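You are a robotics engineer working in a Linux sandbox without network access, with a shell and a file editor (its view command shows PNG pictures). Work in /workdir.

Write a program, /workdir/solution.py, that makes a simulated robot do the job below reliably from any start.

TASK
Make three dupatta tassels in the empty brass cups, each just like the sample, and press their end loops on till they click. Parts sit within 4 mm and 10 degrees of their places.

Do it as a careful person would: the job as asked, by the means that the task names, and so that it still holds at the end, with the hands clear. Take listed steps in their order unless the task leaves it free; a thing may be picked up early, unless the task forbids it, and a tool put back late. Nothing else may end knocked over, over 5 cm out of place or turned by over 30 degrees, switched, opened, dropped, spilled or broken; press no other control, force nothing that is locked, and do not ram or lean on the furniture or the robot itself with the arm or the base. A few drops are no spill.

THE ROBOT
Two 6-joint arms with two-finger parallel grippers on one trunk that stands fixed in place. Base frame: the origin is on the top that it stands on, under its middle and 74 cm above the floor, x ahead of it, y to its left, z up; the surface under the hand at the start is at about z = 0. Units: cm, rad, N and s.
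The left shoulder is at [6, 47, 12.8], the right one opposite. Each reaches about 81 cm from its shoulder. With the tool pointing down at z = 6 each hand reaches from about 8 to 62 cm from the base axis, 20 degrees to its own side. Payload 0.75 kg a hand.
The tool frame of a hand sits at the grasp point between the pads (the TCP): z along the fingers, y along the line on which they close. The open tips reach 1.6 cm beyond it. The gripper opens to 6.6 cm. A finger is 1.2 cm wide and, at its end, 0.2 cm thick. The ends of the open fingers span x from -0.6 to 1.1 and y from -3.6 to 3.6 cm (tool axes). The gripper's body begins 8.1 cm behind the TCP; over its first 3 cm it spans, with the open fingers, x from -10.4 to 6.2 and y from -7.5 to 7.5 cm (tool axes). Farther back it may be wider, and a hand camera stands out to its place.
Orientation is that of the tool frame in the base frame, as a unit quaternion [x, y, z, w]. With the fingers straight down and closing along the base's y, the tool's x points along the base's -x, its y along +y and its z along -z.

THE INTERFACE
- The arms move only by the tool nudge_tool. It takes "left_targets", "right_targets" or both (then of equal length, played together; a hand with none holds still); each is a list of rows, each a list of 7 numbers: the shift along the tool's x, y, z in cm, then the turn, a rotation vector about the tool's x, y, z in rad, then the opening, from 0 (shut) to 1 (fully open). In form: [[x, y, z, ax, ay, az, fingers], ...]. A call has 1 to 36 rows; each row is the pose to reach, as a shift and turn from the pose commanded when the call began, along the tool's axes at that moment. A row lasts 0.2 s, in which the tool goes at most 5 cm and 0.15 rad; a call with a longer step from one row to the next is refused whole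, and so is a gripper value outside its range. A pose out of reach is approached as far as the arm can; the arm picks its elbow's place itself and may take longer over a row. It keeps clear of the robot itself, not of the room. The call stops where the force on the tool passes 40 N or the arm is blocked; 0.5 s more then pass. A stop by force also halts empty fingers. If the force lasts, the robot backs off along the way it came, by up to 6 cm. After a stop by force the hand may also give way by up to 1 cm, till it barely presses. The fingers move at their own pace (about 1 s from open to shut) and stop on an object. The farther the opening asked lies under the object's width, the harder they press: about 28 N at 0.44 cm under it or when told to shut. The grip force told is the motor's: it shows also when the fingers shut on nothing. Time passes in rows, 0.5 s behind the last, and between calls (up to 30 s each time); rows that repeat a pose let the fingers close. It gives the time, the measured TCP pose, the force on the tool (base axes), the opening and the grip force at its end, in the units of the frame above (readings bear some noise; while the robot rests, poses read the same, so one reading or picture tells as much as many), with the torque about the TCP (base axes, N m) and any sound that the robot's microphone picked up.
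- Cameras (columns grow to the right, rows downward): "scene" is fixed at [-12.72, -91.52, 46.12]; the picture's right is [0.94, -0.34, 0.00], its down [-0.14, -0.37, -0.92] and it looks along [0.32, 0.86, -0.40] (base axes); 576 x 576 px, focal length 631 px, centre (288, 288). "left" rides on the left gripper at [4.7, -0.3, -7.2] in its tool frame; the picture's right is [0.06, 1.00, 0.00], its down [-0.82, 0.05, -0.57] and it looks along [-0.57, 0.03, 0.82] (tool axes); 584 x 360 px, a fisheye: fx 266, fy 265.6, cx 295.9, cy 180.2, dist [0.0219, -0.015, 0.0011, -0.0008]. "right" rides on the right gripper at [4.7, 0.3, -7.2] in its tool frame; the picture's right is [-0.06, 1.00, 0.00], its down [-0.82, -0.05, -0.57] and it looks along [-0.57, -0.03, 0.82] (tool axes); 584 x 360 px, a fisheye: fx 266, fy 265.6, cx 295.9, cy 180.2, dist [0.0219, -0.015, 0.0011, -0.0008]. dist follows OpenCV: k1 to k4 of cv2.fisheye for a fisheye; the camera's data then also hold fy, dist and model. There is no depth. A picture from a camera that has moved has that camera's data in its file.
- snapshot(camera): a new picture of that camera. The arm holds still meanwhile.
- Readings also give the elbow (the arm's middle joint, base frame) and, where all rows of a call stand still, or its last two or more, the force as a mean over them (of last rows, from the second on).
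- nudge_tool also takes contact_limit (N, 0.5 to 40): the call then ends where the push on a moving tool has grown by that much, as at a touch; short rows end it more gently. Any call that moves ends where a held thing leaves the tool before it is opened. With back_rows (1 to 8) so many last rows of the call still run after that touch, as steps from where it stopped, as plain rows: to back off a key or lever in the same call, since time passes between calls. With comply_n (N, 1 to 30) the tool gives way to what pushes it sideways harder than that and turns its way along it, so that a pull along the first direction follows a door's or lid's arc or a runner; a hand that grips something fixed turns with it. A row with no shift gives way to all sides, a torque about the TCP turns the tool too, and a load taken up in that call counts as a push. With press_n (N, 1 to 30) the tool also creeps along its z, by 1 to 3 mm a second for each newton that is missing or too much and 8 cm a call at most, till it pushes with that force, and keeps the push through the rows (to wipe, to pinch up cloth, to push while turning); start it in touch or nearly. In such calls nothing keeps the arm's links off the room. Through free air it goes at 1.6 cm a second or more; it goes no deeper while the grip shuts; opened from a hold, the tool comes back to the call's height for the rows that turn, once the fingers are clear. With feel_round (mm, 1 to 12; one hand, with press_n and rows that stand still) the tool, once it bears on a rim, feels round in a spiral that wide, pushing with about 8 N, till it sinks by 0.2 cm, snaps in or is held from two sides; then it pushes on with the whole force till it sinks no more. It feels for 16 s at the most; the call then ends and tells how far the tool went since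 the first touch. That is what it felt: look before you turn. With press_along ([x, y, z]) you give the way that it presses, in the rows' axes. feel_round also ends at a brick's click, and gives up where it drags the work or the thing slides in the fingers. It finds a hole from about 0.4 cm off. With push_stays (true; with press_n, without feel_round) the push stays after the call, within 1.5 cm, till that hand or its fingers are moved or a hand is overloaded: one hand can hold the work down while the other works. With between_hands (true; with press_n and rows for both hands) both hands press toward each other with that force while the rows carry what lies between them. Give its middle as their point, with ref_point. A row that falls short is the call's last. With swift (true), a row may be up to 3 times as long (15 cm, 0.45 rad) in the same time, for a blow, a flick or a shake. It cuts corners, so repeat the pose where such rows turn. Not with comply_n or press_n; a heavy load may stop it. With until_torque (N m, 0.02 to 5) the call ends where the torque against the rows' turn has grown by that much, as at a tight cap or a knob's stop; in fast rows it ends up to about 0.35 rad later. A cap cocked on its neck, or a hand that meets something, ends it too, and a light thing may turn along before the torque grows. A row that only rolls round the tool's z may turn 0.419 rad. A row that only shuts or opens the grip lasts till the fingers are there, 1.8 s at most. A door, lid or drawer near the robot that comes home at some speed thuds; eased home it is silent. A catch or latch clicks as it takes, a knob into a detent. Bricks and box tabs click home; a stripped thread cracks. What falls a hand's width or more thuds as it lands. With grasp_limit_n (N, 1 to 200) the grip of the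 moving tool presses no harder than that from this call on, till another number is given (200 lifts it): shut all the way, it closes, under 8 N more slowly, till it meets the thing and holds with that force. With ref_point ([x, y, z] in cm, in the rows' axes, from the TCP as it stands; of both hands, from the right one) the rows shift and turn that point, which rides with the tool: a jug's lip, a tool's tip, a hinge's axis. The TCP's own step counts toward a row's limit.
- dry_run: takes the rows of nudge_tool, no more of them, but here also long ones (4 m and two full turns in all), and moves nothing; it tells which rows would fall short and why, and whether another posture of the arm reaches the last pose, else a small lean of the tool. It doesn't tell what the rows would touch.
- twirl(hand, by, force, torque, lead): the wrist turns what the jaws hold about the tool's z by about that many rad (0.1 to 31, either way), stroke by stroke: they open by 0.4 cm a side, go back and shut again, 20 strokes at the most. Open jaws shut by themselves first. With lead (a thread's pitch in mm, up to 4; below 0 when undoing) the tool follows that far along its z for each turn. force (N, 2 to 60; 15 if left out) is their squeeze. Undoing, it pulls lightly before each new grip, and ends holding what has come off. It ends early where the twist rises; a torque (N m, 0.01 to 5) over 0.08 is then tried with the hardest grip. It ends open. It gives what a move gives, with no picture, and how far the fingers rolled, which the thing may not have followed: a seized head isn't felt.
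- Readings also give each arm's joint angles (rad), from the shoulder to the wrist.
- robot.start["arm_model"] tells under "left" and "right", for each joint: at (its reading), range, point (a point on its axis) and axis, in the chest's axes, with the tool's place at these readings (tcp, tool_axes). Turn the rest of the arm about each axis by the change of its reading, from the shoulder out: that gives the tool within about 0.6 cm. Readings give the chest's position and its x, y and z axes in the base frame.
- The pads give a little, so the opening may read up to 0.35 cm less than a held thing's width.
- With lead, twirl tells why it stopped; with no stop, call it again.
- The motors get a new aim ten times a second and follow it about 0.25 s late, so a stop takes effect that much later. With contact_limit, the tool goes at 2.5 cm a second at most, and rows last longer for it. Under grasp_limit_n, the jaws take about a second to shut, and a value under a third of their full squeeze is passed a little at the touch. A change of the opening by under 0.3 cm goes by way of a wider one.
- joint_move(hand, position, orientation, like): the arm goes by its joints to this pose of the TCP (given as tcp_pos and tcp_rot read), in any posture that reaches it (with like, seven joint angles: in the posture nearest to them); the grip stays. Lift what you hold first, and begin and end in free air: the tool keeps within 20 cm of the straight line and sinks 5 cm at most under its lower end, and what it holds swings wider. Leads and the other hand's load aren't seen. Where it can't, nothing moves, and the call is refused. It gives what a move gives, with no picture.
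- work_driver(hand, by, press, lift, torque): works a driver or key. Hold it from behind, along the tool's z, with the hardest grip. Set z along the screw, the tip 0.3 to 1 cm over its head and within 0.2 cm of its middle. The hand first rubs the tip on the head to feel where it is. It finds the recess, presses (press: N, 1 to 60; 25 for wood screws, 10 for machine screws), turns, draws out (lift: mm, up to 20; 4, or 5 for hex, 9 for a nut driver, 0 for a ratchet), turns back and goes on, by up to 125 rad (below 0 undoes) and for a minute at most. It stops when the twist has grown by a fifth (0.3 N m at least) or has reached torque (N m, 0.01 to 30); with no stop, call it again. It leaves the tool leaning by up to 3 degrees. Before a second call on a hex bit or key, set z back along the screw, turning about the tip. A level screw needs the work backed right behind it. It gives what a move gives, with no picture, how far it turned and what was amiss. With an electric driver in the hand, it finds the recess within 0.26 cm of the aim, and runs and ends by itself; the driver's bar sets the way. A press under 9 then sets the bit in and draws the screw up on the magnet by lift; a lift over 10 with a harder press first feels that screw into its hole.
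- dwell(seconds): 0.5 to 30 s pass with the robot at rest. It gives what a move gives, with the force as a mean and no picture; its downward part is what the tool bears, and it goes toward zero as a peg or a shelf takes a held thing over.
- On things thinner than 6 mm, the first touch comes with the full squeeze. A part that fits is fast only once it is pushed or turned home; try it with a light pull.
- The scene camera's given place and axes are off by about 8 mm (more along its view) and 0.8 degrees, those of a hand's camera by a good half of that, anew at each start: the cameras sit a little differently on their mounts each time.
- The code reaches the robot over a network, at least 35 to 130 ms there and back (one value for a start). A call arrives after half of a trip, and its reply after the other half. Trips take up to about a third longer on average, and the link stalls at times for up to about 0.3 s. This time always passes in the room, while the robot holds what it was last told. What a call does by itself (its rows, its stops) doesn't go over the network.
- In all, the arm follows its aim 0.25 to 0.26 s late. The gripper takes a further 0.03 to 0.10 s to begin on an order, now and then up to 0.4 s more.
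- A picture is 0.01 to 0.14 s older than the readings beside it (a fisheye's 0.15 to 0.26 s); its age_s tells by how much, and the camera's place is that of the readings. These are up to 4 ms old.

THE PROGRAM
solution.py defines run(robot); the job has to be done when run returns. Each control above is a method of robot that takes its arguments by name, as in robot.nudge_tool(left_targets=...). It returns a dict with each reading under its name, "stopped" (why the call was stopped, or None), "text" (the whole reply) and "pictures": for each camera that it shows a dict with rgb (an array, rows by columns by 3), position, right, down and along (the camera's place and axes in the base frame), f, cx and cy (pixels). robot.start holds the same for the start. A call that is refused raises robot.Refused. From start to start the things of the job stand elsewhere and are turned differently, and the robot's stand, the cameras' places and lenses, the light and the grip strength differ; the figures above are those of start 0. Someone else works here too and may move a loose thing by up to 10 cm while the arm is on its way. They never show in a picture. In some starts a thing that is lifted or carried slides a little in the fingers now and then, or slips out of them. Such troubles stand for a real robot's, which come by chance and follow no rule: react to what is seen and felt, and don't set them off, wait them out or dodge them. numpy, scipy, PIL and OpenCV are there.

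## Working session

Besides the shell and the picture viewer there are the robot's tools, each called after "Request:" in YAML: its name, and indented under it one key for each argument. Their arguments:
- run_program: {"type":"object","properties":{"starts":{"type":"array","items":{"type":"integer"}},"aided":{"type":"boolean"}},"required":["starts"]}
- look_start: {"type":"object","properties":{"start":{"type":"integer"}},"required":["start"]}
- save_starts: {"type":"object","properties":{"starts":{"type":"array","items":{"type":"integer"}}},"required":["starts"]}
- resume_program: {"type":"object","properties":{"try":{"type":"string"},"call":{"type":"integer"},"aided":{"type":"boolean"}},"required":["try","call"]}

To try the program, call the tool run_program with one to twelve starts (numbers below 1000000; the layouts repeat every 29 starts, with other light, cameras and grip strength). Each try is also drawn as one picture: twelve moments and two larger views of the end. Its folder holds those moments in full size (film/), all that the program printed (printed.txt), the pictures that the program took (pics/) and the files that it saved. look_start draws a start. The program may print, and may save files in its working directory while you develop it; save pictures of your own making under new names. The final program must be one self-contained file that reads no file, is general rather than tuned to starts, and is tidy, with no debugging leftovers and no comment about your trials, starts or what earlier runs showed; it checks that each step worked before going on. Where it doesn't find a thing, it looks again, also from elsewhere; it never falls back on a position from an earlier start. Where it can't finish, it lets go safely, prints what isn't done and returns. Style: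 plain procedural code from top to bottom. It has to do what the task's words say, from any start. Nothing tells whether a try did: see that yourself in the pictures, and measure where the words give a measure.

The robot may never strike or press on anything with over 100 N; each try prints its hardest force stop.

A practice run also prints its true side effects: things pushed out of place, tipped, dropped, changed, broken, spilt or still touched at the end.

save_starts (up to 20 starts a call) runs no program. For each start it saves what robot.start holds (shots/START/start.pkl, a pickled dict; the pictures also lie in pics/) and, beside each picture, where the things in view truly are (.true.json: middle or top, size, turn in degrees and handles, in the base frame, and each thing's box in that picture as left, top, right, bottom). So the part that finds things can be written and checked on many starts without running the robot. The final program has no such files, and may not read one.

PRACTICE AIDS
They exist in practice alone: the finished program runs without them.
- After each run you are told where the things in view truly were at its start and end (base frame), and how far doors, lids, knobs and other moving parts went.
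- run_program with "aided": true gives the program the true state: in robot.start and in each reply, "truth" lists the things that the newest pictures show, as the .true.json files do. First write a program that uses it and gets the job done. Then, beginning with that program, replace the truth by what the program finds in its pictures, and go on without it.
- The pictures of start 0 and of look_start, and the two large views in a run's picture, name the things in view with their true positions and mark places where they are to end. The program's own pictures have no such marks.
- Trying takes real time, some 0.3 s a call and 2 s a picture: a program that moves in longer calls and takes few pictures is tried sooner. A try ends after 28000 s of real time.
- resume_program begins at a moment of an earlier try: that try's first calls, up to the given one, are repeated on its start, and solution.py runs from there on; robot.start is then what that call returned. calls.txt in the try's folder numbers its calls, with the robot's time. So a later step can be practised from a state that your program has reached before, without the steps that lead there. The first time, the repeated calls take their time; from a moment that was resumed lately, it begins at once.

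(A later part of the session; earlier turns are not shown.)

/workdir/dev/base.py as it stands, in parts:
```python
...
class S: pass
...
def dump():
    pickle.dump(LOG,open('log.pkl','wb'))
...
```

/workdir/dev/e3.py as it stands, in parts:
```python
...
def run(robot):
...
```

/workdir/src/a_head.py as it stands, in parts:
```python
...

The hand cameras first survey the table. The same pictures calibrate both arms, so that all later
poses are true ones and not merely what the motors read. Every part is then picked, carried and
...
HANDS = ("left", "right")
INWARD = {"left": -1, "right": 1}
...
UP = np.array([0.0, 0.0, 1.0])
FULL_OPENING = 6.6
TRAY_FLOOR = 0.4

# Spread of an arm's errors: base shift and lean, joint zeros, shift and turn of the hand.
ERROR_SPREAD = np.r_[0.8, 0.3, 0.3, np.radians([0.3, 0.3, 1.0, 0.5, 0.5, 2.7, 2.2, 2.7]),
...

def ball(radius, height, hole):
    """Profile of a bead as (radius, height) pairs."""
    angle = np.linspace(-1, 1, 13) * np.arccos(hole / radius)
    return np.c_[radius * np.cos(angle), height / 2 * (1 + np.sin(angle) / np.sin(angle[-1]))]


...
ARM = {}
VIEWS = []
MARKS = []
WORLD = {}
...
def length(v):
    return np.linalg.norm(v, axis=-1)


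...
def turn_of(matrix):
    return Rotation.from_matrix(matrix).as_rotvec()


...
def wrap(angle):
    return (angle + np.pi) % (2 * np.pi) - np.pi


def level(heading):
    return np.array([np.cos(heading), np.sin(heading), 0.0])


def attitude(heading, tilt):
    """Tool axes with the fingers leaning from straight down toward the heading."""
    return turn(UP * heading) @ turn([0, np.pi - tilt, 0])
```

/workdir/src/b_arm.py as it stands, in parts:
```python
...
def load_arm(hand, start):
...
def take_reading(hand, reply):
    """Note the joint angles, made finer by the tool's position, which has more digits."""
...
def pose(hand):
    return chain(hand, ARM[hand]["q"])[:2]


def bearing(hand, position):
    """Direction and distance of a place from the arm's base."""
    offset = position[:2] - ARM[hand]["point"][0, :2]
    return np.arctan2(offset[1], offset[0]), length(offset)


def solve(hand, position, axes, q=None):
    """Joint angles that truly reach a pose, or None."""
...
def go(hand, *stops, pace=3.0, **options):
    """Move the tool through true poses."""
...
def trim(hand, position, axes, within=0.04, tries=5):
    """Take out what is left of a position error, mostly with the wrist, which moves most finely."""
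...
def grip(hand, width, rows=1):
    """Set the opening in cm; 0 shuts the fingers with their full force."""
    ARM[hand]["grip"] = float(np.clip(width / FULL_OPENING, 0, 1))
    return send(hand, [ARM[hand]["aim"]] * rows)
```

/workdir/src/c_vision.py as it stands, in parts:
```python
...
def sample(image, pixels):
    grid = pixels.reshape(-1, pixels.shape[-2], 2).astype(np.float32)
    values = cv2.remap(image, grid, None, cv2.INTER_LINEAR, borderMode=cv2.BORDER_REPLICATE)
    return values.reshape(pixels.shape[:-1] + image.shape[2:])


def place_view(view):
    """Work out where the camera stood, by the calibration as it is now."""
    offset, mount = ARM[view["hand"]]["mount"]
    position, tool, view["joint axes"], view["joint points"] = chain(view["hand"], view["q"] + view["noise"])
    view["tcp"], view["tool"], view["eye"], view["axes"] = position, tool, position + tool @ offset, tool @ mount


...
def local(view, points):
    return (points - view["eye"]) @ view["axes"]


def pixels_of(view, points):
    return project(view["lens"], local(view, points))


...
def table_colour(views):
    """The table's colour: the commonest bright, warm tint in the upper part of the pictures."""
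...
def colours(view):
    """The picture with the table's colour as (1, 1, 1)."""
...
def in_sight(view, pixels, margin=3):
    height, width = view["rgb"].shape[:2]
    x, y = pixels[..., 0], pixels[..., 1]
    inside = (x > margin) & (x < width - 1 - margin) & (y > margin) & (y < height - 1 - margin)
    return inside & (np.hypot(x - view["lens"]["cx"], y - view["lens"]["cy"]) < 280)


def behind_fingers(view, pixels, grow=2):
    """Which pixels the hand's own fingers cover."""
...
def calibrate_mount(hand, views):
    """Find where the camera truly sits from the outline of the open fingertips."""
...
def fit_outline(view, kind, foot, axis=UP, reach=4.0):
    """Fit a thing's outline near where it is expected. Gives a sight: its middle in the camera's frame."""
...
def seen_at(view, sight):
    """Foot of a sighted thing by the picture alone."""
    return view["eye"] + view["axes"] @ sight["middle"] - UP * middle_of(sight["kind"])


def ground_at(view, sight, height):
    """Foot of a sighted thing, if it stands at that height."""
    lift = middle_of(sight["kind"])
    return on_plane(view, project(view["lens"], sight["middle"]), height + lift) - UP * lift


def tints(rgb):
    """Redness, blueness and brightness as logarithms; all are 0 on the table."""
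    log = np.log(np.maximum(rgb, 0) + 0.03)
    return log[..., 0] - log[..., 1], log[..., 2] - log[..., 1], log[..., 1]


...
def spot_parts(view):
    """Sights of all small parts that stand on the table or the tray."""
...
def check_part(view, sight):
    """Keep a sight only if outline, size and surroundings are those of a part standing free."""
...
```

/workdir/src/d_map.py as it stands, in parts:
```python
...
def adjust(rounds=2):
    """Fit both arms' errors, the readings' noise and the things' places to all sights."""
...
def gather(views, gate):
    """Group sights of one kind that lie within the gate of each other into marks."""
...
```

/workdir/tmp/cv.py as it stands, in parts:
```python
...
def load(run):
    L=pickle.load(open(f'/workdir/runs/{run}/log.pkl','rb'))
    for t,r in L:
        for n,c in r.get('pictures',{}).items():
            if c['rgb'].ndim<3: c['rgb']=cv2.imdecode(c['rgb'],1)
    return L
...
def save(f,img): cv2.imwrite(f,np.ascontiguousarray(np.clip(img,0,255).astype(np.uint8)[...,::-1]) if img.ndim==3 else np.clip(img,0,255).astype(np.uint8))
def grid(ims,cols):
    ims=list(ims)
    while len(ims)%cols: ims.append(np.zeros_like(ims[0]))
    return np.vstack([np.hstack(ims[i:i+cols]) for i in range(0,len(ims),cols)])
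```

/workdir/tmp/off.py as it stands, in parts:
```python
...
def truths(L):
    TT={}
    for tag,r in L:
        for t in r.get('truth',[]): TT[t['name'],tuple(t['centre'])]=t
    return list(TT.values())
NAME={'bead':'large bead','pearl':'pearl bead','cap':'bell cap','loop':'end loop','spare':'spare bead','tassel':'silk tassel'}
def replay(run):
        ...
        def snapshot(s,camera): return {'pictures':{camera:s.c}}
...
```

View /workdir/tmp/a.png

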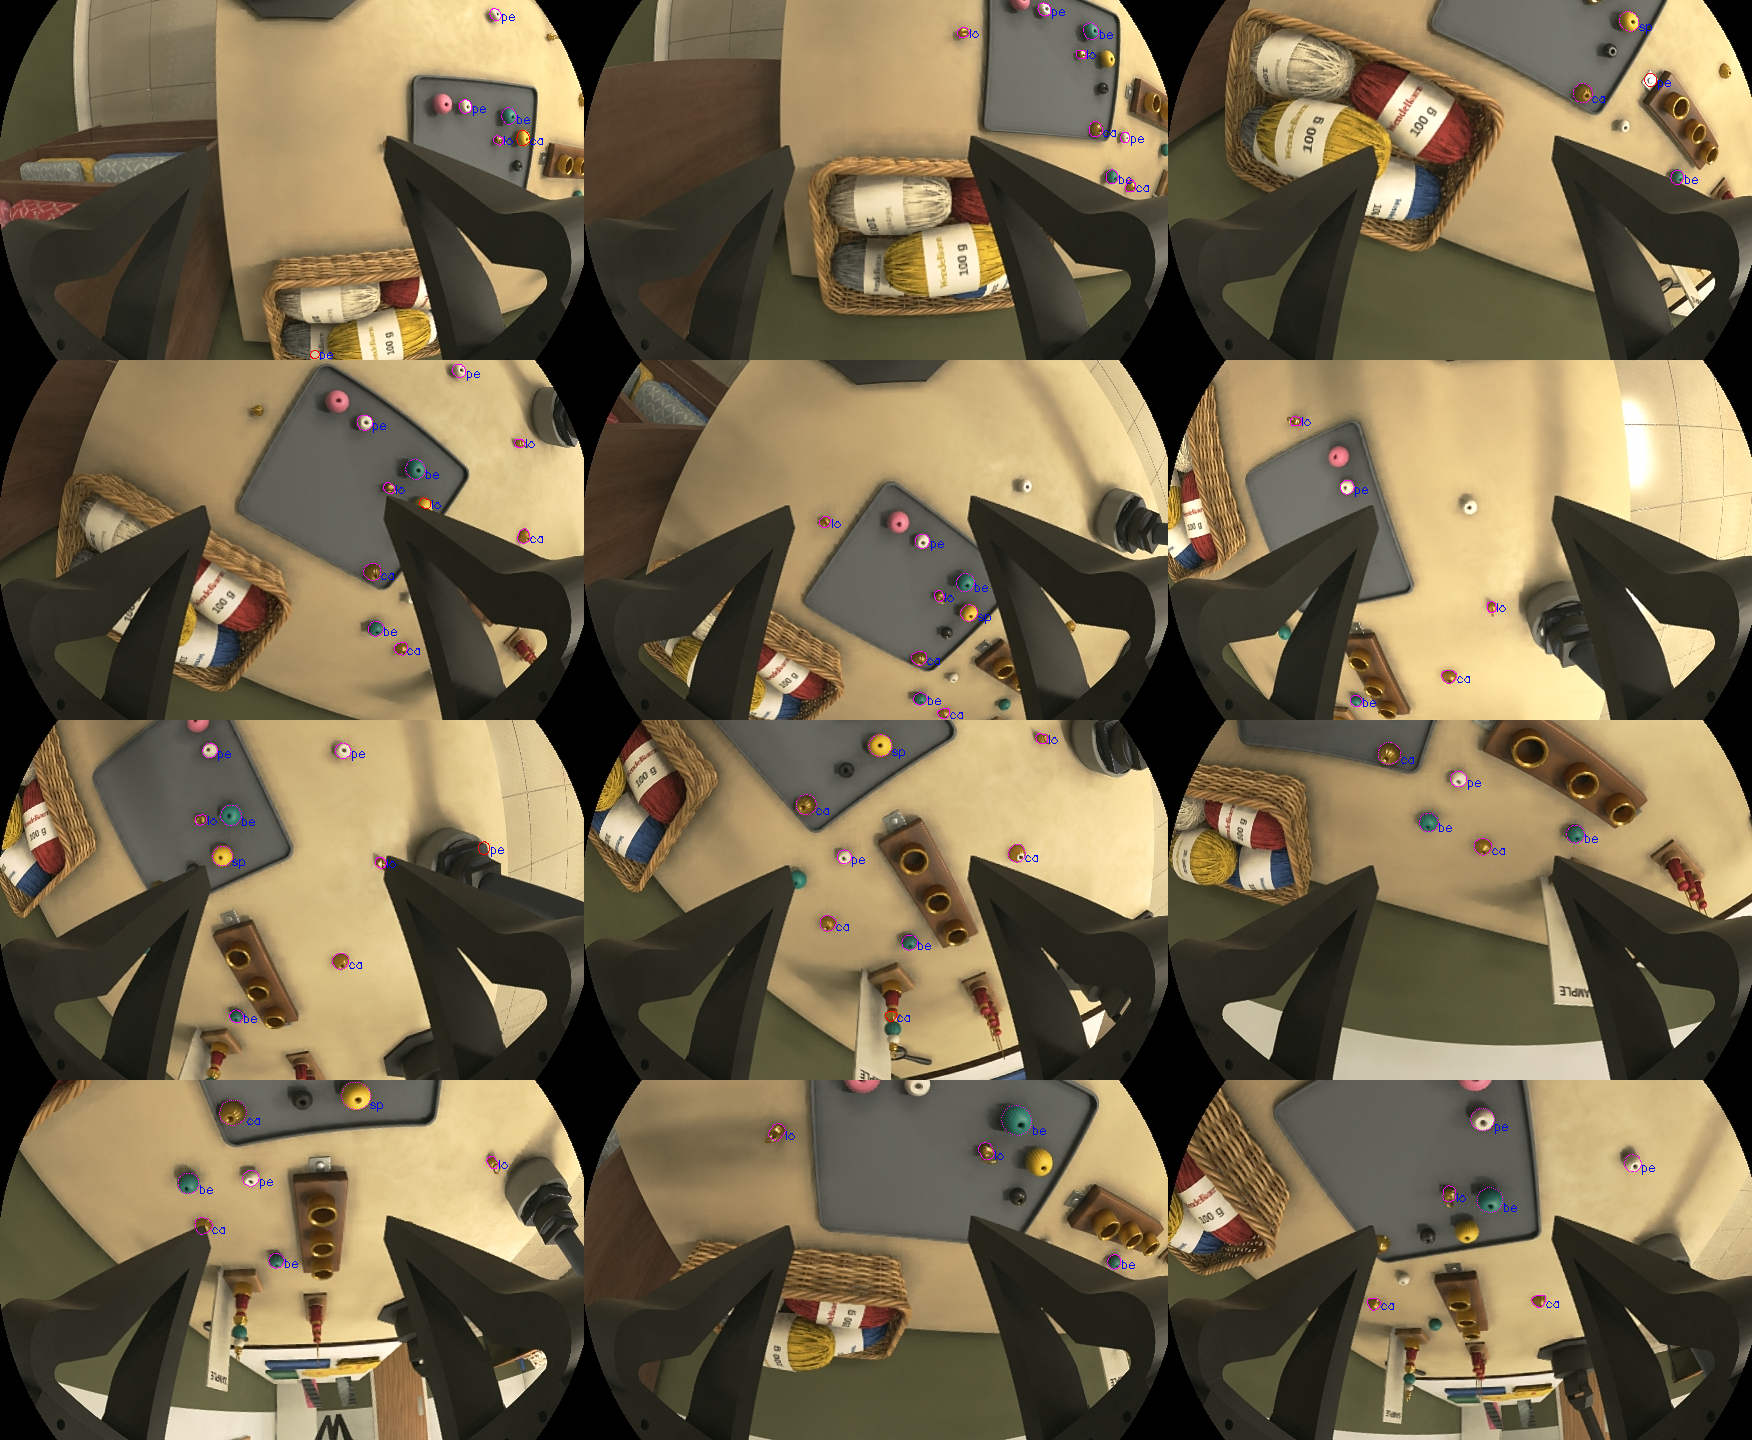

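```bash
cd /workdir; cat >> tmp/off.py <<'E'
import os
def calibrated(s,fresh=False):
    f=f'/workdir/tmp/cal{s}.pkl'
    if fresh or not os.path.exists(f):
        L=replay(f'006_start{s}');T=truths(L)
        for h in HANDS:
            V=[v for v in VIEWS if v['hand']==h]
            calibrate_mount(h,V);ARM[h]['table colour']=table_colour(V)
        for v in VIEWS: place_view(v);v['sights']=spot_parts(v)
        for gate in(4,3,2,1.2): gather(VIEWS,gate);adjust(3)
        for v in VIEWS: v['sights']=spot_parts(v)
        for gate in(1.2,.8): gather(VIEWS,gate);adjust(3)
        pickle.dump((ARM,VIEWS,MARKS,T),open(f,'wb'))
    A,V,M,T=pickle.load(open(f,'rb'))
    ARM.clear();ARM.update(A);VIEWS[:]=V;MARKS[:]=M;WORLD.clear()
    E=[]
    for m in MARKS:
        X=np.array([[*t['centre'][:2],t['foot_top_z'][0]] for t in T if t['name']==NAME[m['kind']]]);E.append(m['foot']-X[length(X-m['foot']).argmin()])
    return T,np.median(E,0)*[1,1,0]
E
cat > tmp/t2.py <<'E'
from off import *
ims=[]
for s in sys.argv[1:]:
    T,g=calibrated(s)
    for z in (1.0,3.9):
        X=np.stack(list(np.meshgrid(np.arange(62,-8,-.15),np.arange(50,-58,-.15),indexing='ij'))+[np.full((467,720),z)],-1)
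        St=[]
        for v in VIEWS:
            p=pixels_of(v,X);ok=in_sight(v,p)&~behind_fingers(v,p)&(length(X-v['eye'])<55)
            c=sample(colours(v),p);c[~ok]=np.nan;St.append(c.astype(np.float16))
        St=np.sort(np.array(St),0);n=np.isfinite(St[...,0]).sum(0)
        m=np.take_along_axis(St,np.maximum((n-1)//2,0)[None,...,None],0)[0]
        ims.append(np.nan_to_num(m.astype(np.float32))*170)
save('/workdir/tmp/a.png',grid(ims,2))
E
for s in 0 2 5 6 7 11 15 22; do (cd tmp; python3 -c "
from off import *
calibrated('$s',True)"); done; cd tmp; time python3 t2.py 0 7 22
```

```text
real	0m42.733s
user	0m12.555s
sys	0m23.690s
```

View /workdir/tmp/a.png

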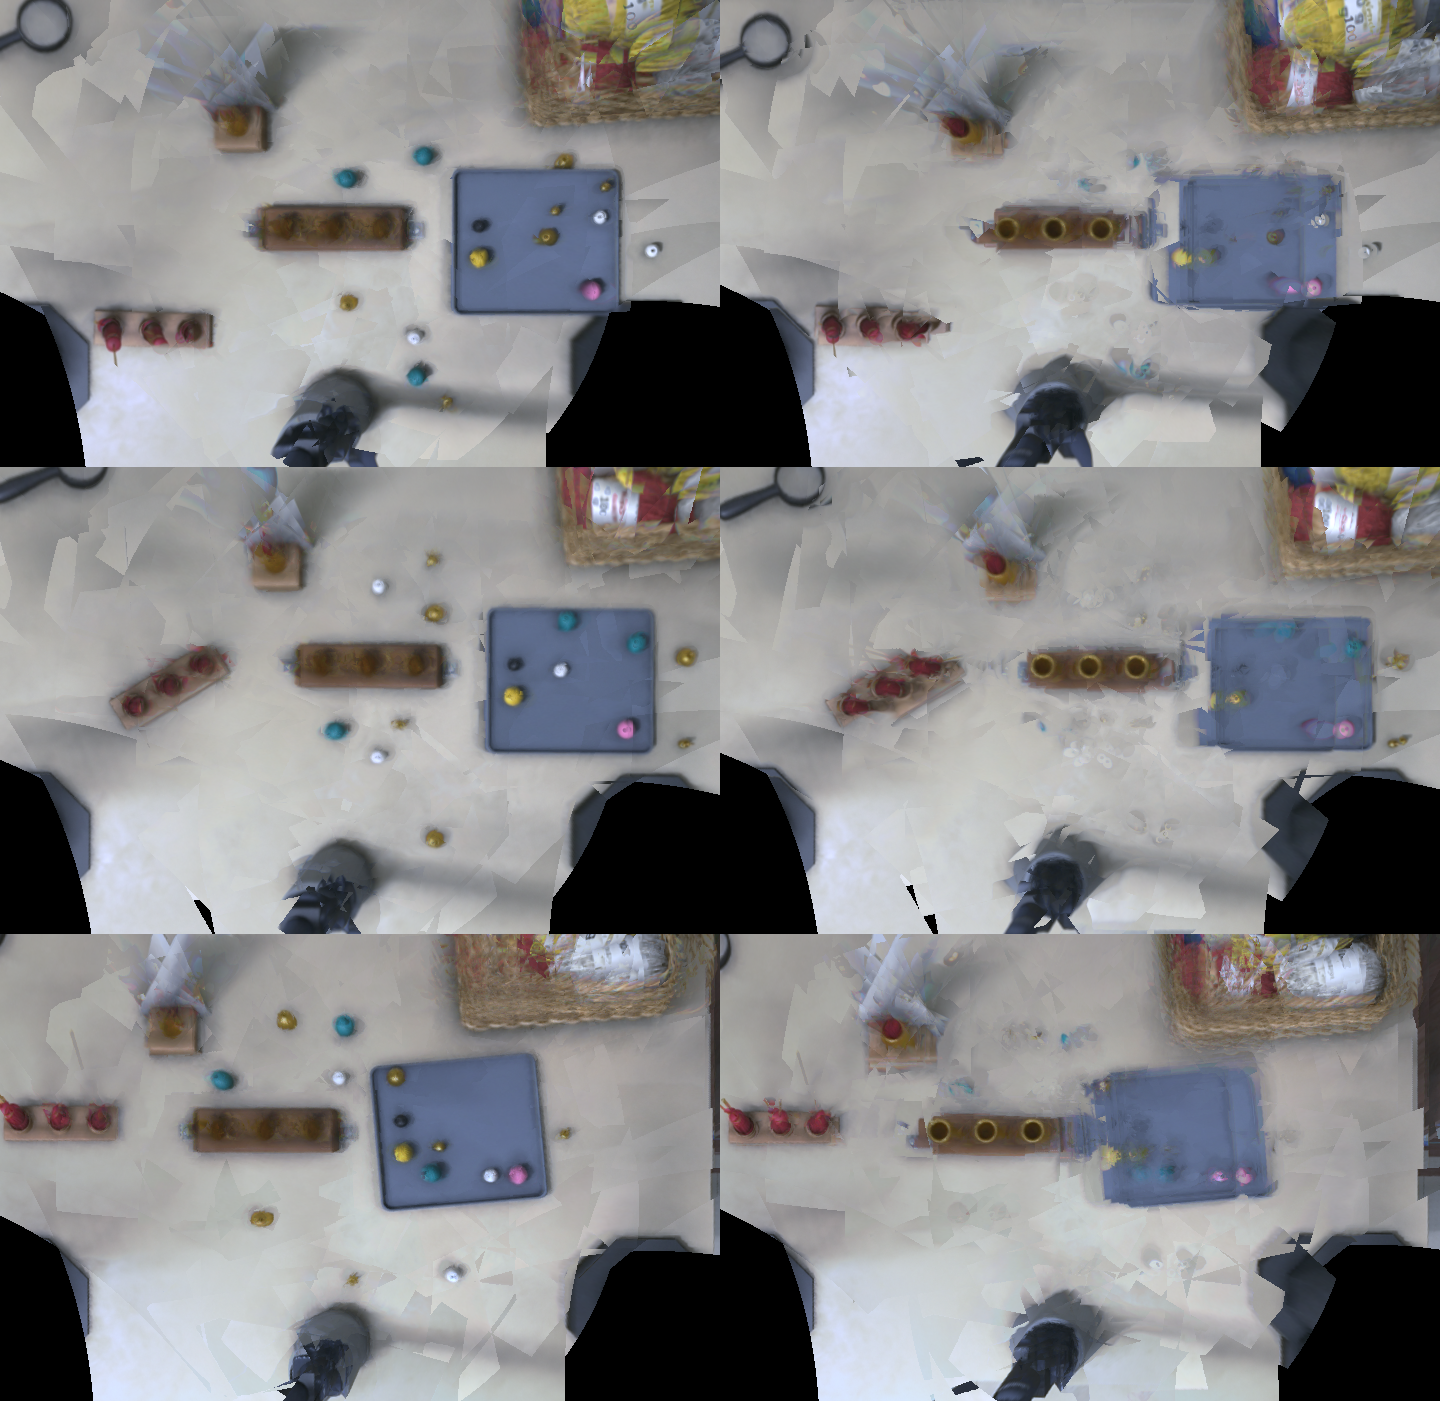

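```bash
cd /workdir; cat >> src/d_map.py <<'E'
def mosaic(views, height, corner=TABLE[0], size=TABLE[1] - TABLE[0], fine=4, share=0.5):
    """A level plane as the views agree on it: their median colour, `fine` cells to the cm."""
    coarse = np.mgrid[:size[0], :size[1], :1].reshape(3, *size).transpose(1, 2, 0) + np.r_[corner + 0.5, height]
    layers = []
    for view in views:
        pixels = pixels_of(view, coarse).astype(np.float32)
        clear = in_sight(view, pixels) & ~behind_fingers(view, pixels, 5) & (length(coarse - view["eye"]) < 58)
        layer = sample(colours(view), cv2.resize(pixels, None, fx=fine, fy=fine))
        layer[cv2.resize(clear.astype(np.uint8), None, fx=fine, fy=fine) == 0] = 9
        layers.append(layer)
    layers = np.sort(np.stack(layers, -1))
    count = (layers[..., 0, :] < 9).sum(-1)
    middle = np.take_along_axis(layers, ((count - 1) * share).astype(int)[..., None, None], -1)[..., 0]
    return np.where(count[..., None] > 1, middle, np.float32(1))


E
python3 - <<'E'
import re
s=open('/workdir/src/a_head.py').read()
s=s.replace("TRAY_FLOOR = 0.4\n","TRAY_FLOOR = 0.4\nTABLE = np.array([[-8, -60], [66, 56]])\n")
open('/workdir/src/a_head.py','w').write(s)
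E
cat > tmp/t2.py <<'E'
from off import *
ims=[]
T,g=calibrated(22)
t=time.time();m=mosaic(VIEWS,3.9);print(time.time()-t)
for z in (1.6,2.0,2.4,3.2,3.6,4.0,4.4):
    ims.append(mosaic(VIEWS,z,np.array([27,-4]),np.array([12,28]),12)[::-1,::-1]*200)
ims.append(ims[0]*0)
c=[t['centre'] for t in T if t['name']=='silk tassel'];print(c,g)
for z in (1.2,2.0,3.5,5,6.5,7.2,9,13):
    ims.append(mosaic(VIEWS,z,np.array([28,28]),np.array([12,28]),12)[::-1,::-1]*200)
save('/workdir/tmp/a.png',grid(ims,4))
E
cd tmp; time python3 t2.py
```

```text
14.97123670578003
[[33.7, 46.7, 7.2], [33.7, 40.9, 7.2], [33.7, 35.1, 7.2]] [ 0.03  0.12 -0.  ]
real	0m34.003s
user	0m5.842s
sys	0m15.409s
```

View /workdir/tmp/a.png

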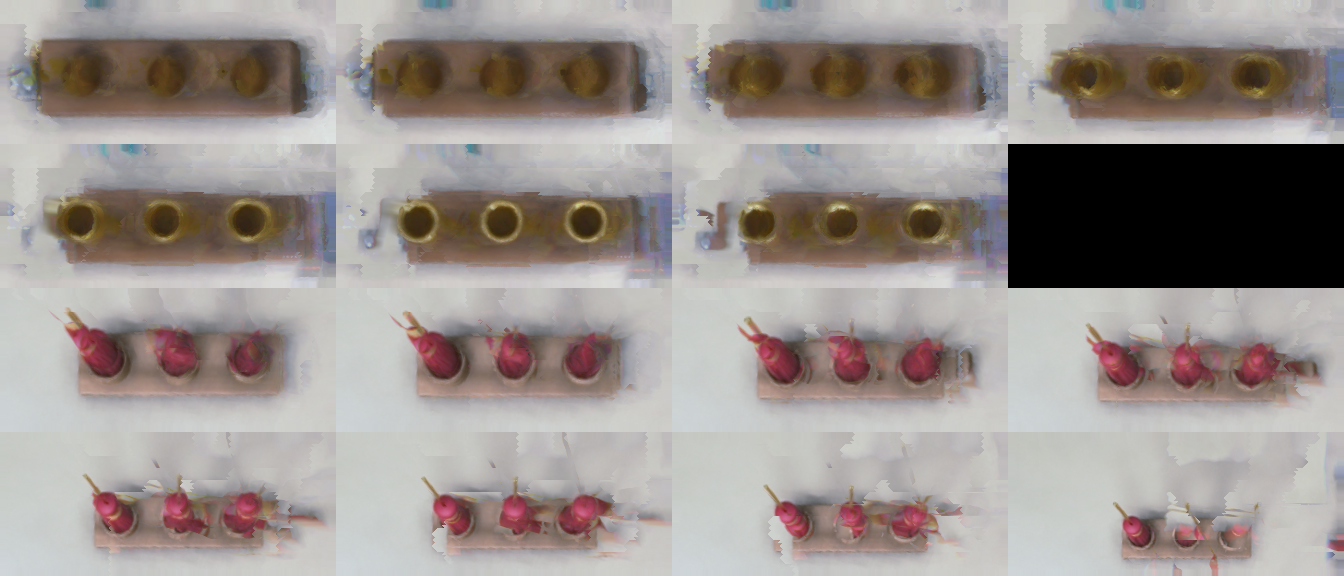

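```bash
cd /workdir/tmp; cat > t3.py <<'E'
from off import *
import cProfile,pstats
T,g=calibrated(22)
for i in range(2):
    t=time.time();m=mosaic(VIEWS,3.9);print(time.time()-t)
cv2.setNumThreads(0)
cProfile.run('mosaic(VIEWS,3.9)','/tmp/p');pstats.Stats('/tmp/p').sort_stats('tottime').print_stats(6)
for i in range(3):
    t=time.time();a=np.ones(10_000_000);print('alloc 80MB',time.time()-t);del a
E
time python3 t3.py | cut -c1-150; free -m; ps aux --sort=-%cpu | head -5 | cut -c1-200
```

```text
8.708444595336914
12.452436208724976
Mon Dec 21 16:08:34 2026    /tmp/p

         7263 function calls in 2.157 seconds

   Ordered by: internal time
   List reduced from 99 to 6 due to restriction <6>

   ncalls  tottime  percall  cumtime  percall filename:lineno(function)
       23    0.932    0.041    1.102    0.048 <string>:359(colours)
        1    0.289    0.289    0.289    0.289 {method 'copy' of 'numpy.ndarray' objects}
        1    0.131    0.131    2.124    2.124 <string>:666(mosaic)
        1    0.110    0.110    0.110    0.110 {method 'sort' of 'numpy.ndarray' objects}
      300    0.109    0.000    0.109    0.000 {method 'astype' of 'numpy.ndarray' objects}


alloc 80MB 3.4978530406951904
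alloc 80MB 0.02761387825012207
alloc 80MB 0.028259992599487305
               total        used        free      shared  buff/cache   available
Mem:            3991         336        3593          13         280        3655
Swap:              0           0           0
USER       PID %CPU %MEM    VSZ   RSS TTY      STAT START   TIME COMMAND
root         1  0.6  0.3  67304 12948 ?        S<Ll 15:19   0:18 /process_api --firecracker-init --addr 0.0.0.0:2024 --max-ws-buffer-size 32768 --block-local-connections --log-vsock-port 5002 --contro
root      1798  0.2  0.0      0     0 ?        I    16:00   0:01 [kdamond.0]
root      1979  0.1  0.0      0     0 ?        I    16:07   0:00 [kworker/0:2-events]
real	0m28.579s
user	0m2.802s
sys	0m12.807s
```

```bash
cd /workdir; python3 - <<'E'
s=open('/workdir/src/d_map.py').read()
s=s[:s.index('def mosaic(')]+'''def mosaic(views, height):
    """A level plane as the views agree on it: their median colour in each cell."""
    size = TABLE[1] - TABLE[0]
    coarse = np.mgrid[:size[0], :size[1], :1].reshape(3, *size).transpose(1, 2, 0) + np.r_[TABLE[0] + 0.5, height]
    layers = np.empty((*size * CELLS, 3, len(views)), np.uint8)
    for k, view in enumerate(views):
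        pixels = pixels_of(view, coarse).astype(np.float32)
        clear = in_sight(view, pixels) & ~behind_fingers(view, pixels, 5) & (length(coarse - view["eye"]) < 58)
        layer = np.clip(128 * sample(colours(view), cv2.resize(pixels, None, fx=CELLS, fy=CELLS)), 0, 254)
        layer[cv2.resize(clear.astype(np.uint8), None, fx=CELLS, fy=CELLS) == 0] = 255
        layers[..., k] = layer
    layers.sort(kind="stable")
    count = (layers[..., :1, :] < 255).sum(-1, keepdims=True, dtype=np.int16)
    middle = np.take_along_axis(layers, (count - 1) // 2, -1)[..., 0]
    return np.where(count[..., 0] > 0, middle / np.float32(128), np.float32(1))


def cell_place(cell, height):
    return np.r_[TABLE[0] + (np.array(cell) + 0.5) / CELLS, height]


def ring_mean(image, inner, outer):
    """Mean of a mosaic over a ring round each cell."""
    reach = int(outer * CELLS) + 1
    radius = np.hypot(*np.mgrid[-reach:reach + 1, -reach:reach + 1]) / CELLS
    kernel = ((radius >= inner) & (radius <= outer)).astype(np.float32)
    return cv2.filter2D(image, -1, kernel / kernel.sum())


def row_of_three(score, spacing, height):
    """The three evenly spaced places in a line whose lowest score is highest, and that score."""
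    best = (-np.inf, None)
    for heading in np.radians(np.arange(0, 180, 1.5)):
        step = spacing * level(heading)
        row = score
        for side in (-1, 1):
            move = np.c_[np.eye(2), side * CELLS * step[1::-1]]
            row = np.minimum(row, cv2.warpAffine(score, move, score.shape[::-1]))
        if row.max() > best[0]:
            middle = cell_place(np.unravel_index(row.argmax(), row.shape), height)
            best = (row.max(), [middle - step, middle, middle + step])
    return best


def find_cups(views):
    image = mosaic(views, CUP_RIM)
    gold = image[..., 1] - image[..., 2] + 0.5 * image[..., 1]
    rim = ring_mean(gold, 1.35, 1.7)
    score = np.minimum(rim - ring_mean(gold, 0, 1.0), rim - ring_mean(gold, 2.1, 2.6))
    return row_of_three(score, CUP_SPACING, CUP_RIM)


def red_columns(views):
    """How much each cell looks like a standing tassel."""
    scores = []
    for height in (4.0, 7.0):
        red = np.clip(tints(mosaic(views, height))[0], 0, 0.7)
        scores.append(ring_mean(red, 0, 0.7) - 0.7 * ring_mean(red, 2.2, 3.2))
    return np.minimum(*scores)


'''
open('/workdir/src/d_map.py','w').write(s)
s=open('/workdir/src/a_head.py').read()
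s=s.replace("TABLE = np.array([[-8, -60], [66, 56]])\n","TABLE = np.array([[-8, -60], [66, 56]])\nCELLS = 4\nCUP_RIM, CUP_SPACING, RACK_SPACING = 4.0, 7.0, 5.8\n")
open('/workdir/src/a_head.py','w').write(s)
E
cat > tmp/t2.py <<'E'
from off import *
ims=[]
for s in sys.argv[1:]:
    T,g=calibrated(s);t=time.time()
    sc,c=find_cups(VIEWS);R=red_columns(VIEWS);sr,r=row_of_three(R,5.8,.8)
    X=np.array([t['centre'] for t in T if t['name']=='silk tassel'])
    teal=np.clip(-tints(mosaic(VIEWS,11.5))[0],0,.7);S=np.minimum(R,ring_mean(teal,0,.8))
    print(s,round(time.time()-t,1),'cups',round(sc,2),c[1],np.degrees(np.arctan2(*(c[2]-c[1])[1::-1])).round(),'rack',round(sr,2),[length((X-(p-g))[:,:2]).min().round(2) for p in r],'sample',S.max().round(2),cell_place(np.unravel_index(S.argmax(),S.shape),0))
E
cd tmp; time python3 t2.py 0 2 5 6 7 11 15 22
```

```text
0 5.3 cups 0.14 [27.62 -0.12  4.  ] 90.0 rack 0.48 [np.float64(0.76), np.float64(0.73), np.float64(0.7)] sample 0.37 [41.88 13.38  0.  ]
2 4.4 cups 0.16 [32.88  4.62  4.  ] 90.0 rack 0.55 [np.float64(0.99), np.float64(0.7), np.float64(0.49)] sample 0.42 [47.12 18.38  0.  ]
5 4.1 cups 0.16 [27.62  9.62  4.  ] 90.0 rack 0.55 [np.float64(0.18), np.float64(0.31), np.float64(0.43)] sample 0.39 [41.62 23.62  0.  ]
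6 5.3 cups 0.14 [36.62  9.88  4.  ] 90.0 rack 0.55 [np.float64(0.18), np.float64(0.44), np.float64(0.68)] sample 0.36 [50.62 24.12  0.  ]
7 4.1 cups 0.22 [32.12 -5.38  4.  ] 90.0 rack 0.56 [np.float64(0.32), np.float64(0.38), np.float64(0.42)] sample 0.34 [46.12  8.12  0.  ]
11 4.4 cups 0.12 [37.62  0.12  4.  ] 90.0 rack 0.54 [np.float64(0.64), np.float64(0.62), np.float64(0.6)] sample 0.35 [51.62 13.62  0.  ]
15 4.2 cups 0.1 [38.12  9.38  4.  ] 89.0 rack 0.52 [np.float64(0.5), np.float64(0.73), np.float64(1.05)] sample 0.39 [52.38 22.88  0.  ]
22 4.7 cups 0.14 [32.62 10.12  4.  ] 90.0 rack 0.58 [np.float64(0.77), np.float64(0.62), np.float64(0.47)] sample 0.38 [46.62 23.62  0.  ]
real	0m45.528s
user	0m25.821s
sys	0m7.735s
```

```bash
cd /workdir; cat >> src/b_arm.py <<'E'
def renew_order(hand):
    """Order the arm's pose outright, so that the pose from which rows count is known."""
    arm = ARM[hand]
    position, axes = arm["order"]
    take_reading(hand, WORLD["robot"].joint_move(
        hand=hand, position=position.tolist(), orientation=Rotation.from_matrix(axes).as_quat().tolist(),
        like=np.insert(arm["q"], 2, 0).tolist()))


def post(hand, azimuth, radius, height, swivel=0, tilt=0):
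    """A pose given about the arm's base, with angles in degrees counted toward the other arm."""
    position = ARM[hand]["point"][0] * [1, 1, 0] + radius * level(INWARD[hand] * np.radians(azimuth)) + UP * height
    return position, attitude(INWARD[hand] * np.radians(azimuth + swivel), np.radians(tilt))


E
cat > src/e_survey.py <<'E'
# ---------------------------------------------------------------- survey

def survey():
    """Look the table over with both hands, calibrate them and map the parts."""
    for hand in HANDS:
        go(hand, post(hand, *HOME))
        renew_order(hand)
    for hand in HANDS:
        views = []
        for spot in LOOKOUTS[hand]:
            go(hand, post(hand, *spot), pace=4.0)
            views.append(snap(hand))
        go(hand, post(hand, *HOME), pace=4.0)
        calibrate_mount(hand, views)
        ARM[hand]["table colour"] = table_colour(views)
    for gates in ((4, 3, 2, 1.2), (1.2, 0.8)):
        for view in VIEWS:
            place_view(view)
            view["sights"] = spot_parts(view)
        for gate in gates:
            gather(VIEWS, gate)
            adjust(3)


E
python3 - <<'E'
s=open('/workdir/src/a_head.py').read()
s=s.replace("\n\ndef ball(",'''
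# Poses about an arm's base: azimuth, radius, height, swivel, tilt.
HOME = (15, 26, 28, 0, 0)
LOOKOUTS = {
    "right": [(0, 22, 26, 0, -15), (5, 36, 27, 0, -10), (30, 46, 27, 0, 0), (35, 34, 27, 0, -10), (40, 22, 26, 0, -15),
              (80, 26, 26, 0, -15), (70, 38, 27, 0, -10), (58, 48, 27, 0, 0), (60, 50, 26, -35, 25),
              (50, 44, 22, 35, 25), (45, 30, 18, -35, 20), (45, 30, 18, 35, 20)],
    "left": [HOME, (30, 40, 28, 0, -10), (35, 24, 28, 0, -15), (75, 22, 28, 0, -15), (70, 36, 28, 0, -10),
             (55, 48, 28, 0, 0), (65, 52, 26, -35, 25), (62, 52, 26, 35, 25), (62, 54, 22, 0, 25)],
}


def ball(''',1)
open('/workdir/src/a_head.py','w').write(s)
E
cat > build.sh <<'E'
#!/bin/bash
# build.sh [dev main]: with a dev main the program logs; without it is the final file
cd /workdir
if [ -z "$1" ]; then cat src/[a-z]_*.py > solution.py; else cat src/[a-y]_*.py dev/wrap.py $1 > solution.py; fi
python3 -c "import ast;ast.parse(open('solution.py').read())" && wc -l solution.py
E
chmod +x build.sh
cat > dev/wrap.py <<'E'
import pickle,contextlib,traceback,time,sys
CALLS=[];TRUTH={};ALL=[]
class Spy:
    def __init__(s,r): s.r=r;s.start=r.start;s.Refused=r.Refused
    def __getattr__(s,n):
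        def call(**k):
            r=getattr(s.r,n)(**k)
            CALLS.append((n,k,{a:b for a,b in r.items() if a!='pictures'},{h:(ARM[h]['aim'].copy(),ARM[h]['errors'].copy()) for h in ARM}))
            if 'time_s' in r: WORLD['time']=r['time_s']
            if r.get('stopped'): print('STOPPED',len(CALLS),r['stopped'])
            if 'sound' in r and r['sound']: print('SOUND',len(CALLS),r['sound'])
            for t in r.get('truth',[]): TRUTH[t['name'],tuple(t['centre'])]=t
            if 'truth' in r: WORLD['truth']=r['truth']
            return r
        return call
_snap=snap
def snap(hand,*a,**k):
    v=_snap(hand,*a,**k);v['call']=len(CALLS);v['n']=len(ALL);v['tag']=WORLD.get('tag');ALL.append(v);return v
def dump():
    for v in ALL: v.pop('rgb',None)
    pickle.dump(dict(ARM=ARM,VIEWS=VIEWS,ALL=ALL,MARKS=MARKS,CALLS=CALLS,TRUTH=list(TRUTH.values()),WORLD={k:v for k,v in WORLD.items() if k not in('robot','colours','finger gap','shown','masked')}),open('state.pkl','wb'))
def run(robot):
    np.set_printoptions(suppress=True,precision=2,linewidth=200,legacy='1.25')
    cv2.setNumThreads(0)
    with open('out.txt','w',buffering=1) as f, contextlib.redirect_stdout(f):
        try: main(Spy(robot))
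        except Exception: traceback.print_exc(file=f)
        print('END t',WORLD.get('time'),'calls',len(CALLS),'pics',len(ALL),'cpu',round(time.process_time()))
        dump()
E
cat > dev/m1.py <<'E'
def rep(h,tag,p,R):
    q,A=pose(h);print(tag,h,WORLD['time'],'goal',p,'err',q-p,'rot',np.degrees(turn_of(A@R.T)),'lag+',ARM[h]['lag'][1]*1e3,'lag-',ARM[h]['lag'][-1]*1e3)
def look(h,tag,p,R,via=None,tr=False):
    if solve(h,p,R) is None: print('skip',tag);return
    WORLD['tag']=tag
    go(h,*(via or []),(p,R));rep(h,tag,p,R)
    if tr:
        for i in range(3): trim(h,p,R,tries=1);rep(h,' trim',p,R)
    v=snap(h)
    for m in MARKS:
        if length(m['foot']-v['eye'])<30 and local(v,m['foot'])[2]>3:
            s=check_part(v,fit_outline(v,m['kind'],m['foot'],reach=6))
            if s and s['kind']==m['kind']: s['mark']=m;v['sights'].append(s);print('    ',m['kind'],round(s['size']),seen_at(v,s)-m['foot'],ground_at(v,s,m['floor'])-m['foot'],round(s['match'],2))
def main(robot):
    WORLD['robot']=robot
    for h in HANDS: load_arm(h,robot.start)
    survey()
    print([(m['kind'],m['count'],m['foot']) for m in MARKS])
    V=list(VIEWS)
    cups=find_cups(V)[1];R=red_columns(V);rack=row_of_three(R,5.8,.8)[1]
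    S=np.minimum(R,ring_mean(np.clip(-tints(mosaic(V,11.5))[0],0,.7),0,.8));smp=cell_place(np.unravel_index(S.argmax(),S.shape),0)
    WORLD.update(cups=cups,rack=rack,sample=smp);print(cups,rack,smp)
    def up(h): p,A=pose(h);return (np.r_[p[:2],25],A)
    def around(h,tag,X,specs,tr=False):
        a=bearing(h,X)[0]
        first=True
        for dy,t,back,z in specs:
            hd=a+np.radians(dy);p=X*[1,1,0]-back*level(hd)+UP*z;A=attitude(hd,np.radians(t))
            if solve(h,p,A) is None: print('skip',tag,dy,t);continue
            try: look(h,tag,p,A,[up(h),(np.r_[p[:2],25],A)] if first else None,tr)
            except Trouble as e: print(e)
            first=False
    h='left'
    around(h,'tassel',rack[1],[(0,30,4,19),(-25,35,4,18),(25,35,4,18)])
    around(h,'sample',smp,[(0,40,7,20),(25,45,6,18),(25,45,4,15),(25,45,4,11),(25,40,5,19)])
    around(h,'cup',cups[2],[(0,30,0,10),(25,30,0,8),(0,10,0,8)],True)
    go(h,up(h),post(h,*HOME))
    h='right'
    for kind in('cap','bead','pearl','loop'):
        M=[m for m in MARKS if m['kind']==kind and m['count']>2 and m['foot'][0]<42 and m['foot'][1]<-10]
        if not M: continue
        m=min(M,key=lambda m:abs(bearing(h,m['foot'])[1]-45))
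        around(h,kind,m['foot'],[(0,25,0,8),(0,25,0,5),(30,35,1,5.2),(-30,35,1,5.2),(0,0,0,5),(0,-20,-1,6)],kind=='cap')
    go(h,up(h))
    for hd,w in((0,6.6),(90,6.6),(90,2.5),(0,2.5)):
        go(h,(np.array([22,-40,14.]),attitude(np.radians(hd-20),0)));grip(h,w,4)
        c=robot.snapshot(camera='scene')['pictures']['scene'];WORLD['scene%d_%d'%(hd,w)]=(c,pose(h))
E
./build.sh dev/m1.py; cd tmp; python3 - <<'E'
import json
for s in (2,5,6):
    print(s,[(t['name'][:6],t['centre'][:2]) for t in json.load(open(f'/workdir/shots/{s}/pics/000_scene.true.json'))['things']])
E
```

```text
853 solution.py
2 [('silk t', [40.0, 38.5]), ('bell c', [23.1, 7.1]), ('large ', [52.9, -16.6]), ('pearl ', [37.7, -7.3]), ('silk t', [41.2, 32.8]), ('bell c', [17.7, -21.5]), ('large ', [25.9, -6.5]), ('pearl ', [17.7, -1.8]), ('silk t', [42.4, 27.2]), ('bell c', [40.0, -0.9]), ('large ', [22.3, -42.5]), ('pearl ', [31.8, -22.9]), ('end lo', [32.6, -39.7]), ('end lo', [43.2, -45.3]), ('end lo', [23.6, -21.7]), ('spare ', [32.9, -16.6])]
5 [('silk t', [19.5, 39.9]), ('bell c', [-2.4, -18.9]), ('large ', [13.0, -24.8]), ('pearl ', [25.8, -43.0]), ('silk t', [16.8, 34.7]), ('bell c', [38.1, -1.7]), ('large ', [20.6, 5.0]), ('pearl ', [45.2, -12.9]), ('silk t', [14.2, 29.5]), ('bell c', [38.7, 12.3]), ('large ', [37.7, -34.3]), ('pearl ', [6.9, -28.2]), ('end lo', [32.7, -22.8]), ('end lo', [25.1, -27.5]), ('end lo', [16.5, -10.7]), ('spare ', [27.9, -11.6])]
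6 [('silk t', [18.1, 37.5]), ('bell c', [33.8, -21.5]), ('large ', [39.5, -33.8]), ('pearl ', [45.3, -3.6]), ('silk t', [20.7, 32.3]), ('bell c', [21.2, -22.8]), ('large ', [52.5, 13.4]), ('pearl ', [57.4, -2.9]), ('silk t', [23.4, 27.2]), ('bell c', [20.7, -35.5]), ('large ', [21.9, -5.1]), ('pearl ', [32.8, -3.4]), ('end lo', [38.0, -20.7]), ('end lo', [39.9, -42.3]), ('end lo', [18.4, 8.0]), ('spare ', [33.1, -11.6])]
```

Request:
run_program:
  starts: [2,22]
  aided: true

```text
start 2: the program ran to its end; ended at 176 s after 112 calls; force stops 0; side effects: none; picture: runs/007_start2/film.png
truly, at the start (base frame, cm): silk tassel middle [40.0, 38.5, 7.2], turned -78.0 degrees; bell cap middle [23.1, 7.1, 0.8], turned 127.0 degrees; large bead middle [52.9, -16.6, 1.2], turned -23.0 degrees; pearl bead middle [37.7, -7.3, 0.8], turned -152.0 degrees; silk tassel middle [41.2, 32.8, 7.2], turned -78.0 degrees; bell cap middle [17.7, -21.5, 0.8], turned -151.0 degrees; large bead middle [25.9, -6.5, 1.2], turned -120.0 degrees; pearl bead middle [17.7, -1.8, 0.8], turned -154.0 degrees; silk tassel middle [42.4, 27.2, 7.2], turned -78.0 degrees; bell cap middle [40.0, -0.9, 0.8], turned 55.0 degrees; large bead middle [22.3, -42.5, 1.2], turned 55.0 degrees; pearl bead middle [31.8, -22.9, 1.2], turned 85.0 degrees; end loop middle [32.6, -39.7, 1.3], turned -8.0 degrees; end loop middle [43.2, -45.3, 1.3], turned 135.0 degrees; end loop middle [23.6, -21.7, 1.7], turned -66.0 degrees; spare bead middle [32.9, -16.6, 1.2], turned -90.0 degrees
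truly, at the end (base frame, cm): silk tassel middle [40.0, 38.5, 7.2], turned -78.0 degrees; bell cap middle [23.1, 7.1, 0.8], turned 127.0 degrees; large bead middle [52.9, -16.6, 1.2], turned -23.0 degrees; pearl bead middle [37.7, -7.3, 0.8], turned -152.0 degrees; silk tassel middle [41.2, 32.8, 7.2], turned -78.0 degrees; bell cap middle [17.7, -21.5, 0.8], turned -151.0 degrees; large bead middle [25.9, -6.5, 1.2], turned -120.0 degrees; pearl bead middle [17.7, -1.8, 0.8], turned -154.0 degrees; silk tassel middle [42.4, 27.2, 7.2], turned -78.0 degrees; bell cap middle [40.0, -0.9, 0.8], turned 55.0 degrees; large bead middle [22.3, -42.5, 1.2], turned 55.0 degrees; pearl bead middle [31.8, -22.9, 1.2], turned 85.0 degrees; end loop middle [32.6, -39.7, 1.3], turned -8.0 degrees; end loop middle [43.2, -45.3, 1.3], turned 135.0 degrees; end loop middle [23.6, -21.7, 1.7], turned -66.0 degrees; spare bead middle [23.3, -33.4, 1.6], turned -90.0 degrees

start 22: the program ran to its end; ended at 215 s after 129 calls; force stops 0; side effects: none; picture: runs/007_start22/film.png
truly, at the start (base frame, cm): silk tassel middle [33.7, 46.7, 7.2], turned -90.0 degrees; bell cap middle [40.7, -9.4, 1.2], turned -69.0 degrees; large bead middle [26.1, -15.0, 1.6], turned 91.0 degrees; pearl bead middle [25.8, -23.7, 1.2], turned 155.0 degrees; silk tassel middle [33.7, 40.9, 7.2], turned -90.0 degrees; bell cap middle [19.2, 10.9, 0.8], turned 136.0 degrees; large bead middle [48.1, -1.7, 1.2], turned 130.0 degrees; pearl bead middle [40.5, -0.9, 0.8], turned -18.0 degrees; silk tassel middle [33.7, 35.1, 7.2], turned -90.0 degrees; bell cap middle [49.5, 7.2, 0.8], turned -160.0 degrees; large bead middle [40.0, 16.5, 1.2], turned -113.0 degrees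; pearl bead middle [10.8, -18.1, 0.8], turned 68.0 degrees; end loop middle [30.1, -16.0, 1.7], turned -63.0 degrees; end loop middle [32.1, -34.8, 1.3], turned -70.0 degrees; end loop middle [10.0, -2.9, 1.3], turned 86.0 degrees; spare bead middle [33.9, -10.2, 1.2], turned -85.0 degrees
truly, at the end (base frame, cm): silk tassel middle [33.7, 46.7, 7.2], turned -90.0 degrees; bell cap middle [40.7, -9.4, 1.2], turned -69.0 degrees; large bead middle [26.1, -15.0, 1.6], turned 91.0 degrees; pearl bead middle [25.8, -23.7, 1.2], turned 155.0 degrees; silk tassel middle [33.7, 40.9, 7.2], turned -90.0 degrees; bell cap middle [19.2, 10.9, 0.8], turned 136.0 degrees; large bead middle [48.1, -1.7, 1.2], turned 130.0 degrees; pearl bead middle [40.5, -0.9, 0.8], turned -18.0 degrees; silk tassel middle [33.7, 35.1, 7.2], turned -90.0 degrees; bell cap middle [49.5, 7.2, 0.8], turned -160.0 degrees; large bead middle [40.0, 16.5, 1.2], turned -113.0 degrees; pearl bead middle [10.8, -18.1, 0.8], turned 68.0 degrees; end loop middle [30.1, -16.0, 1.7], turned -63.0 degrees; end loop middle [32.1, -34.8, 1.3], turned -70.0 degrees; end loop middle [10.0, -2.9, 1.3], turned 86.0 degrees; spare bead middle [25.9, -27.8, 1.6], turned -85.0 degrees
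```

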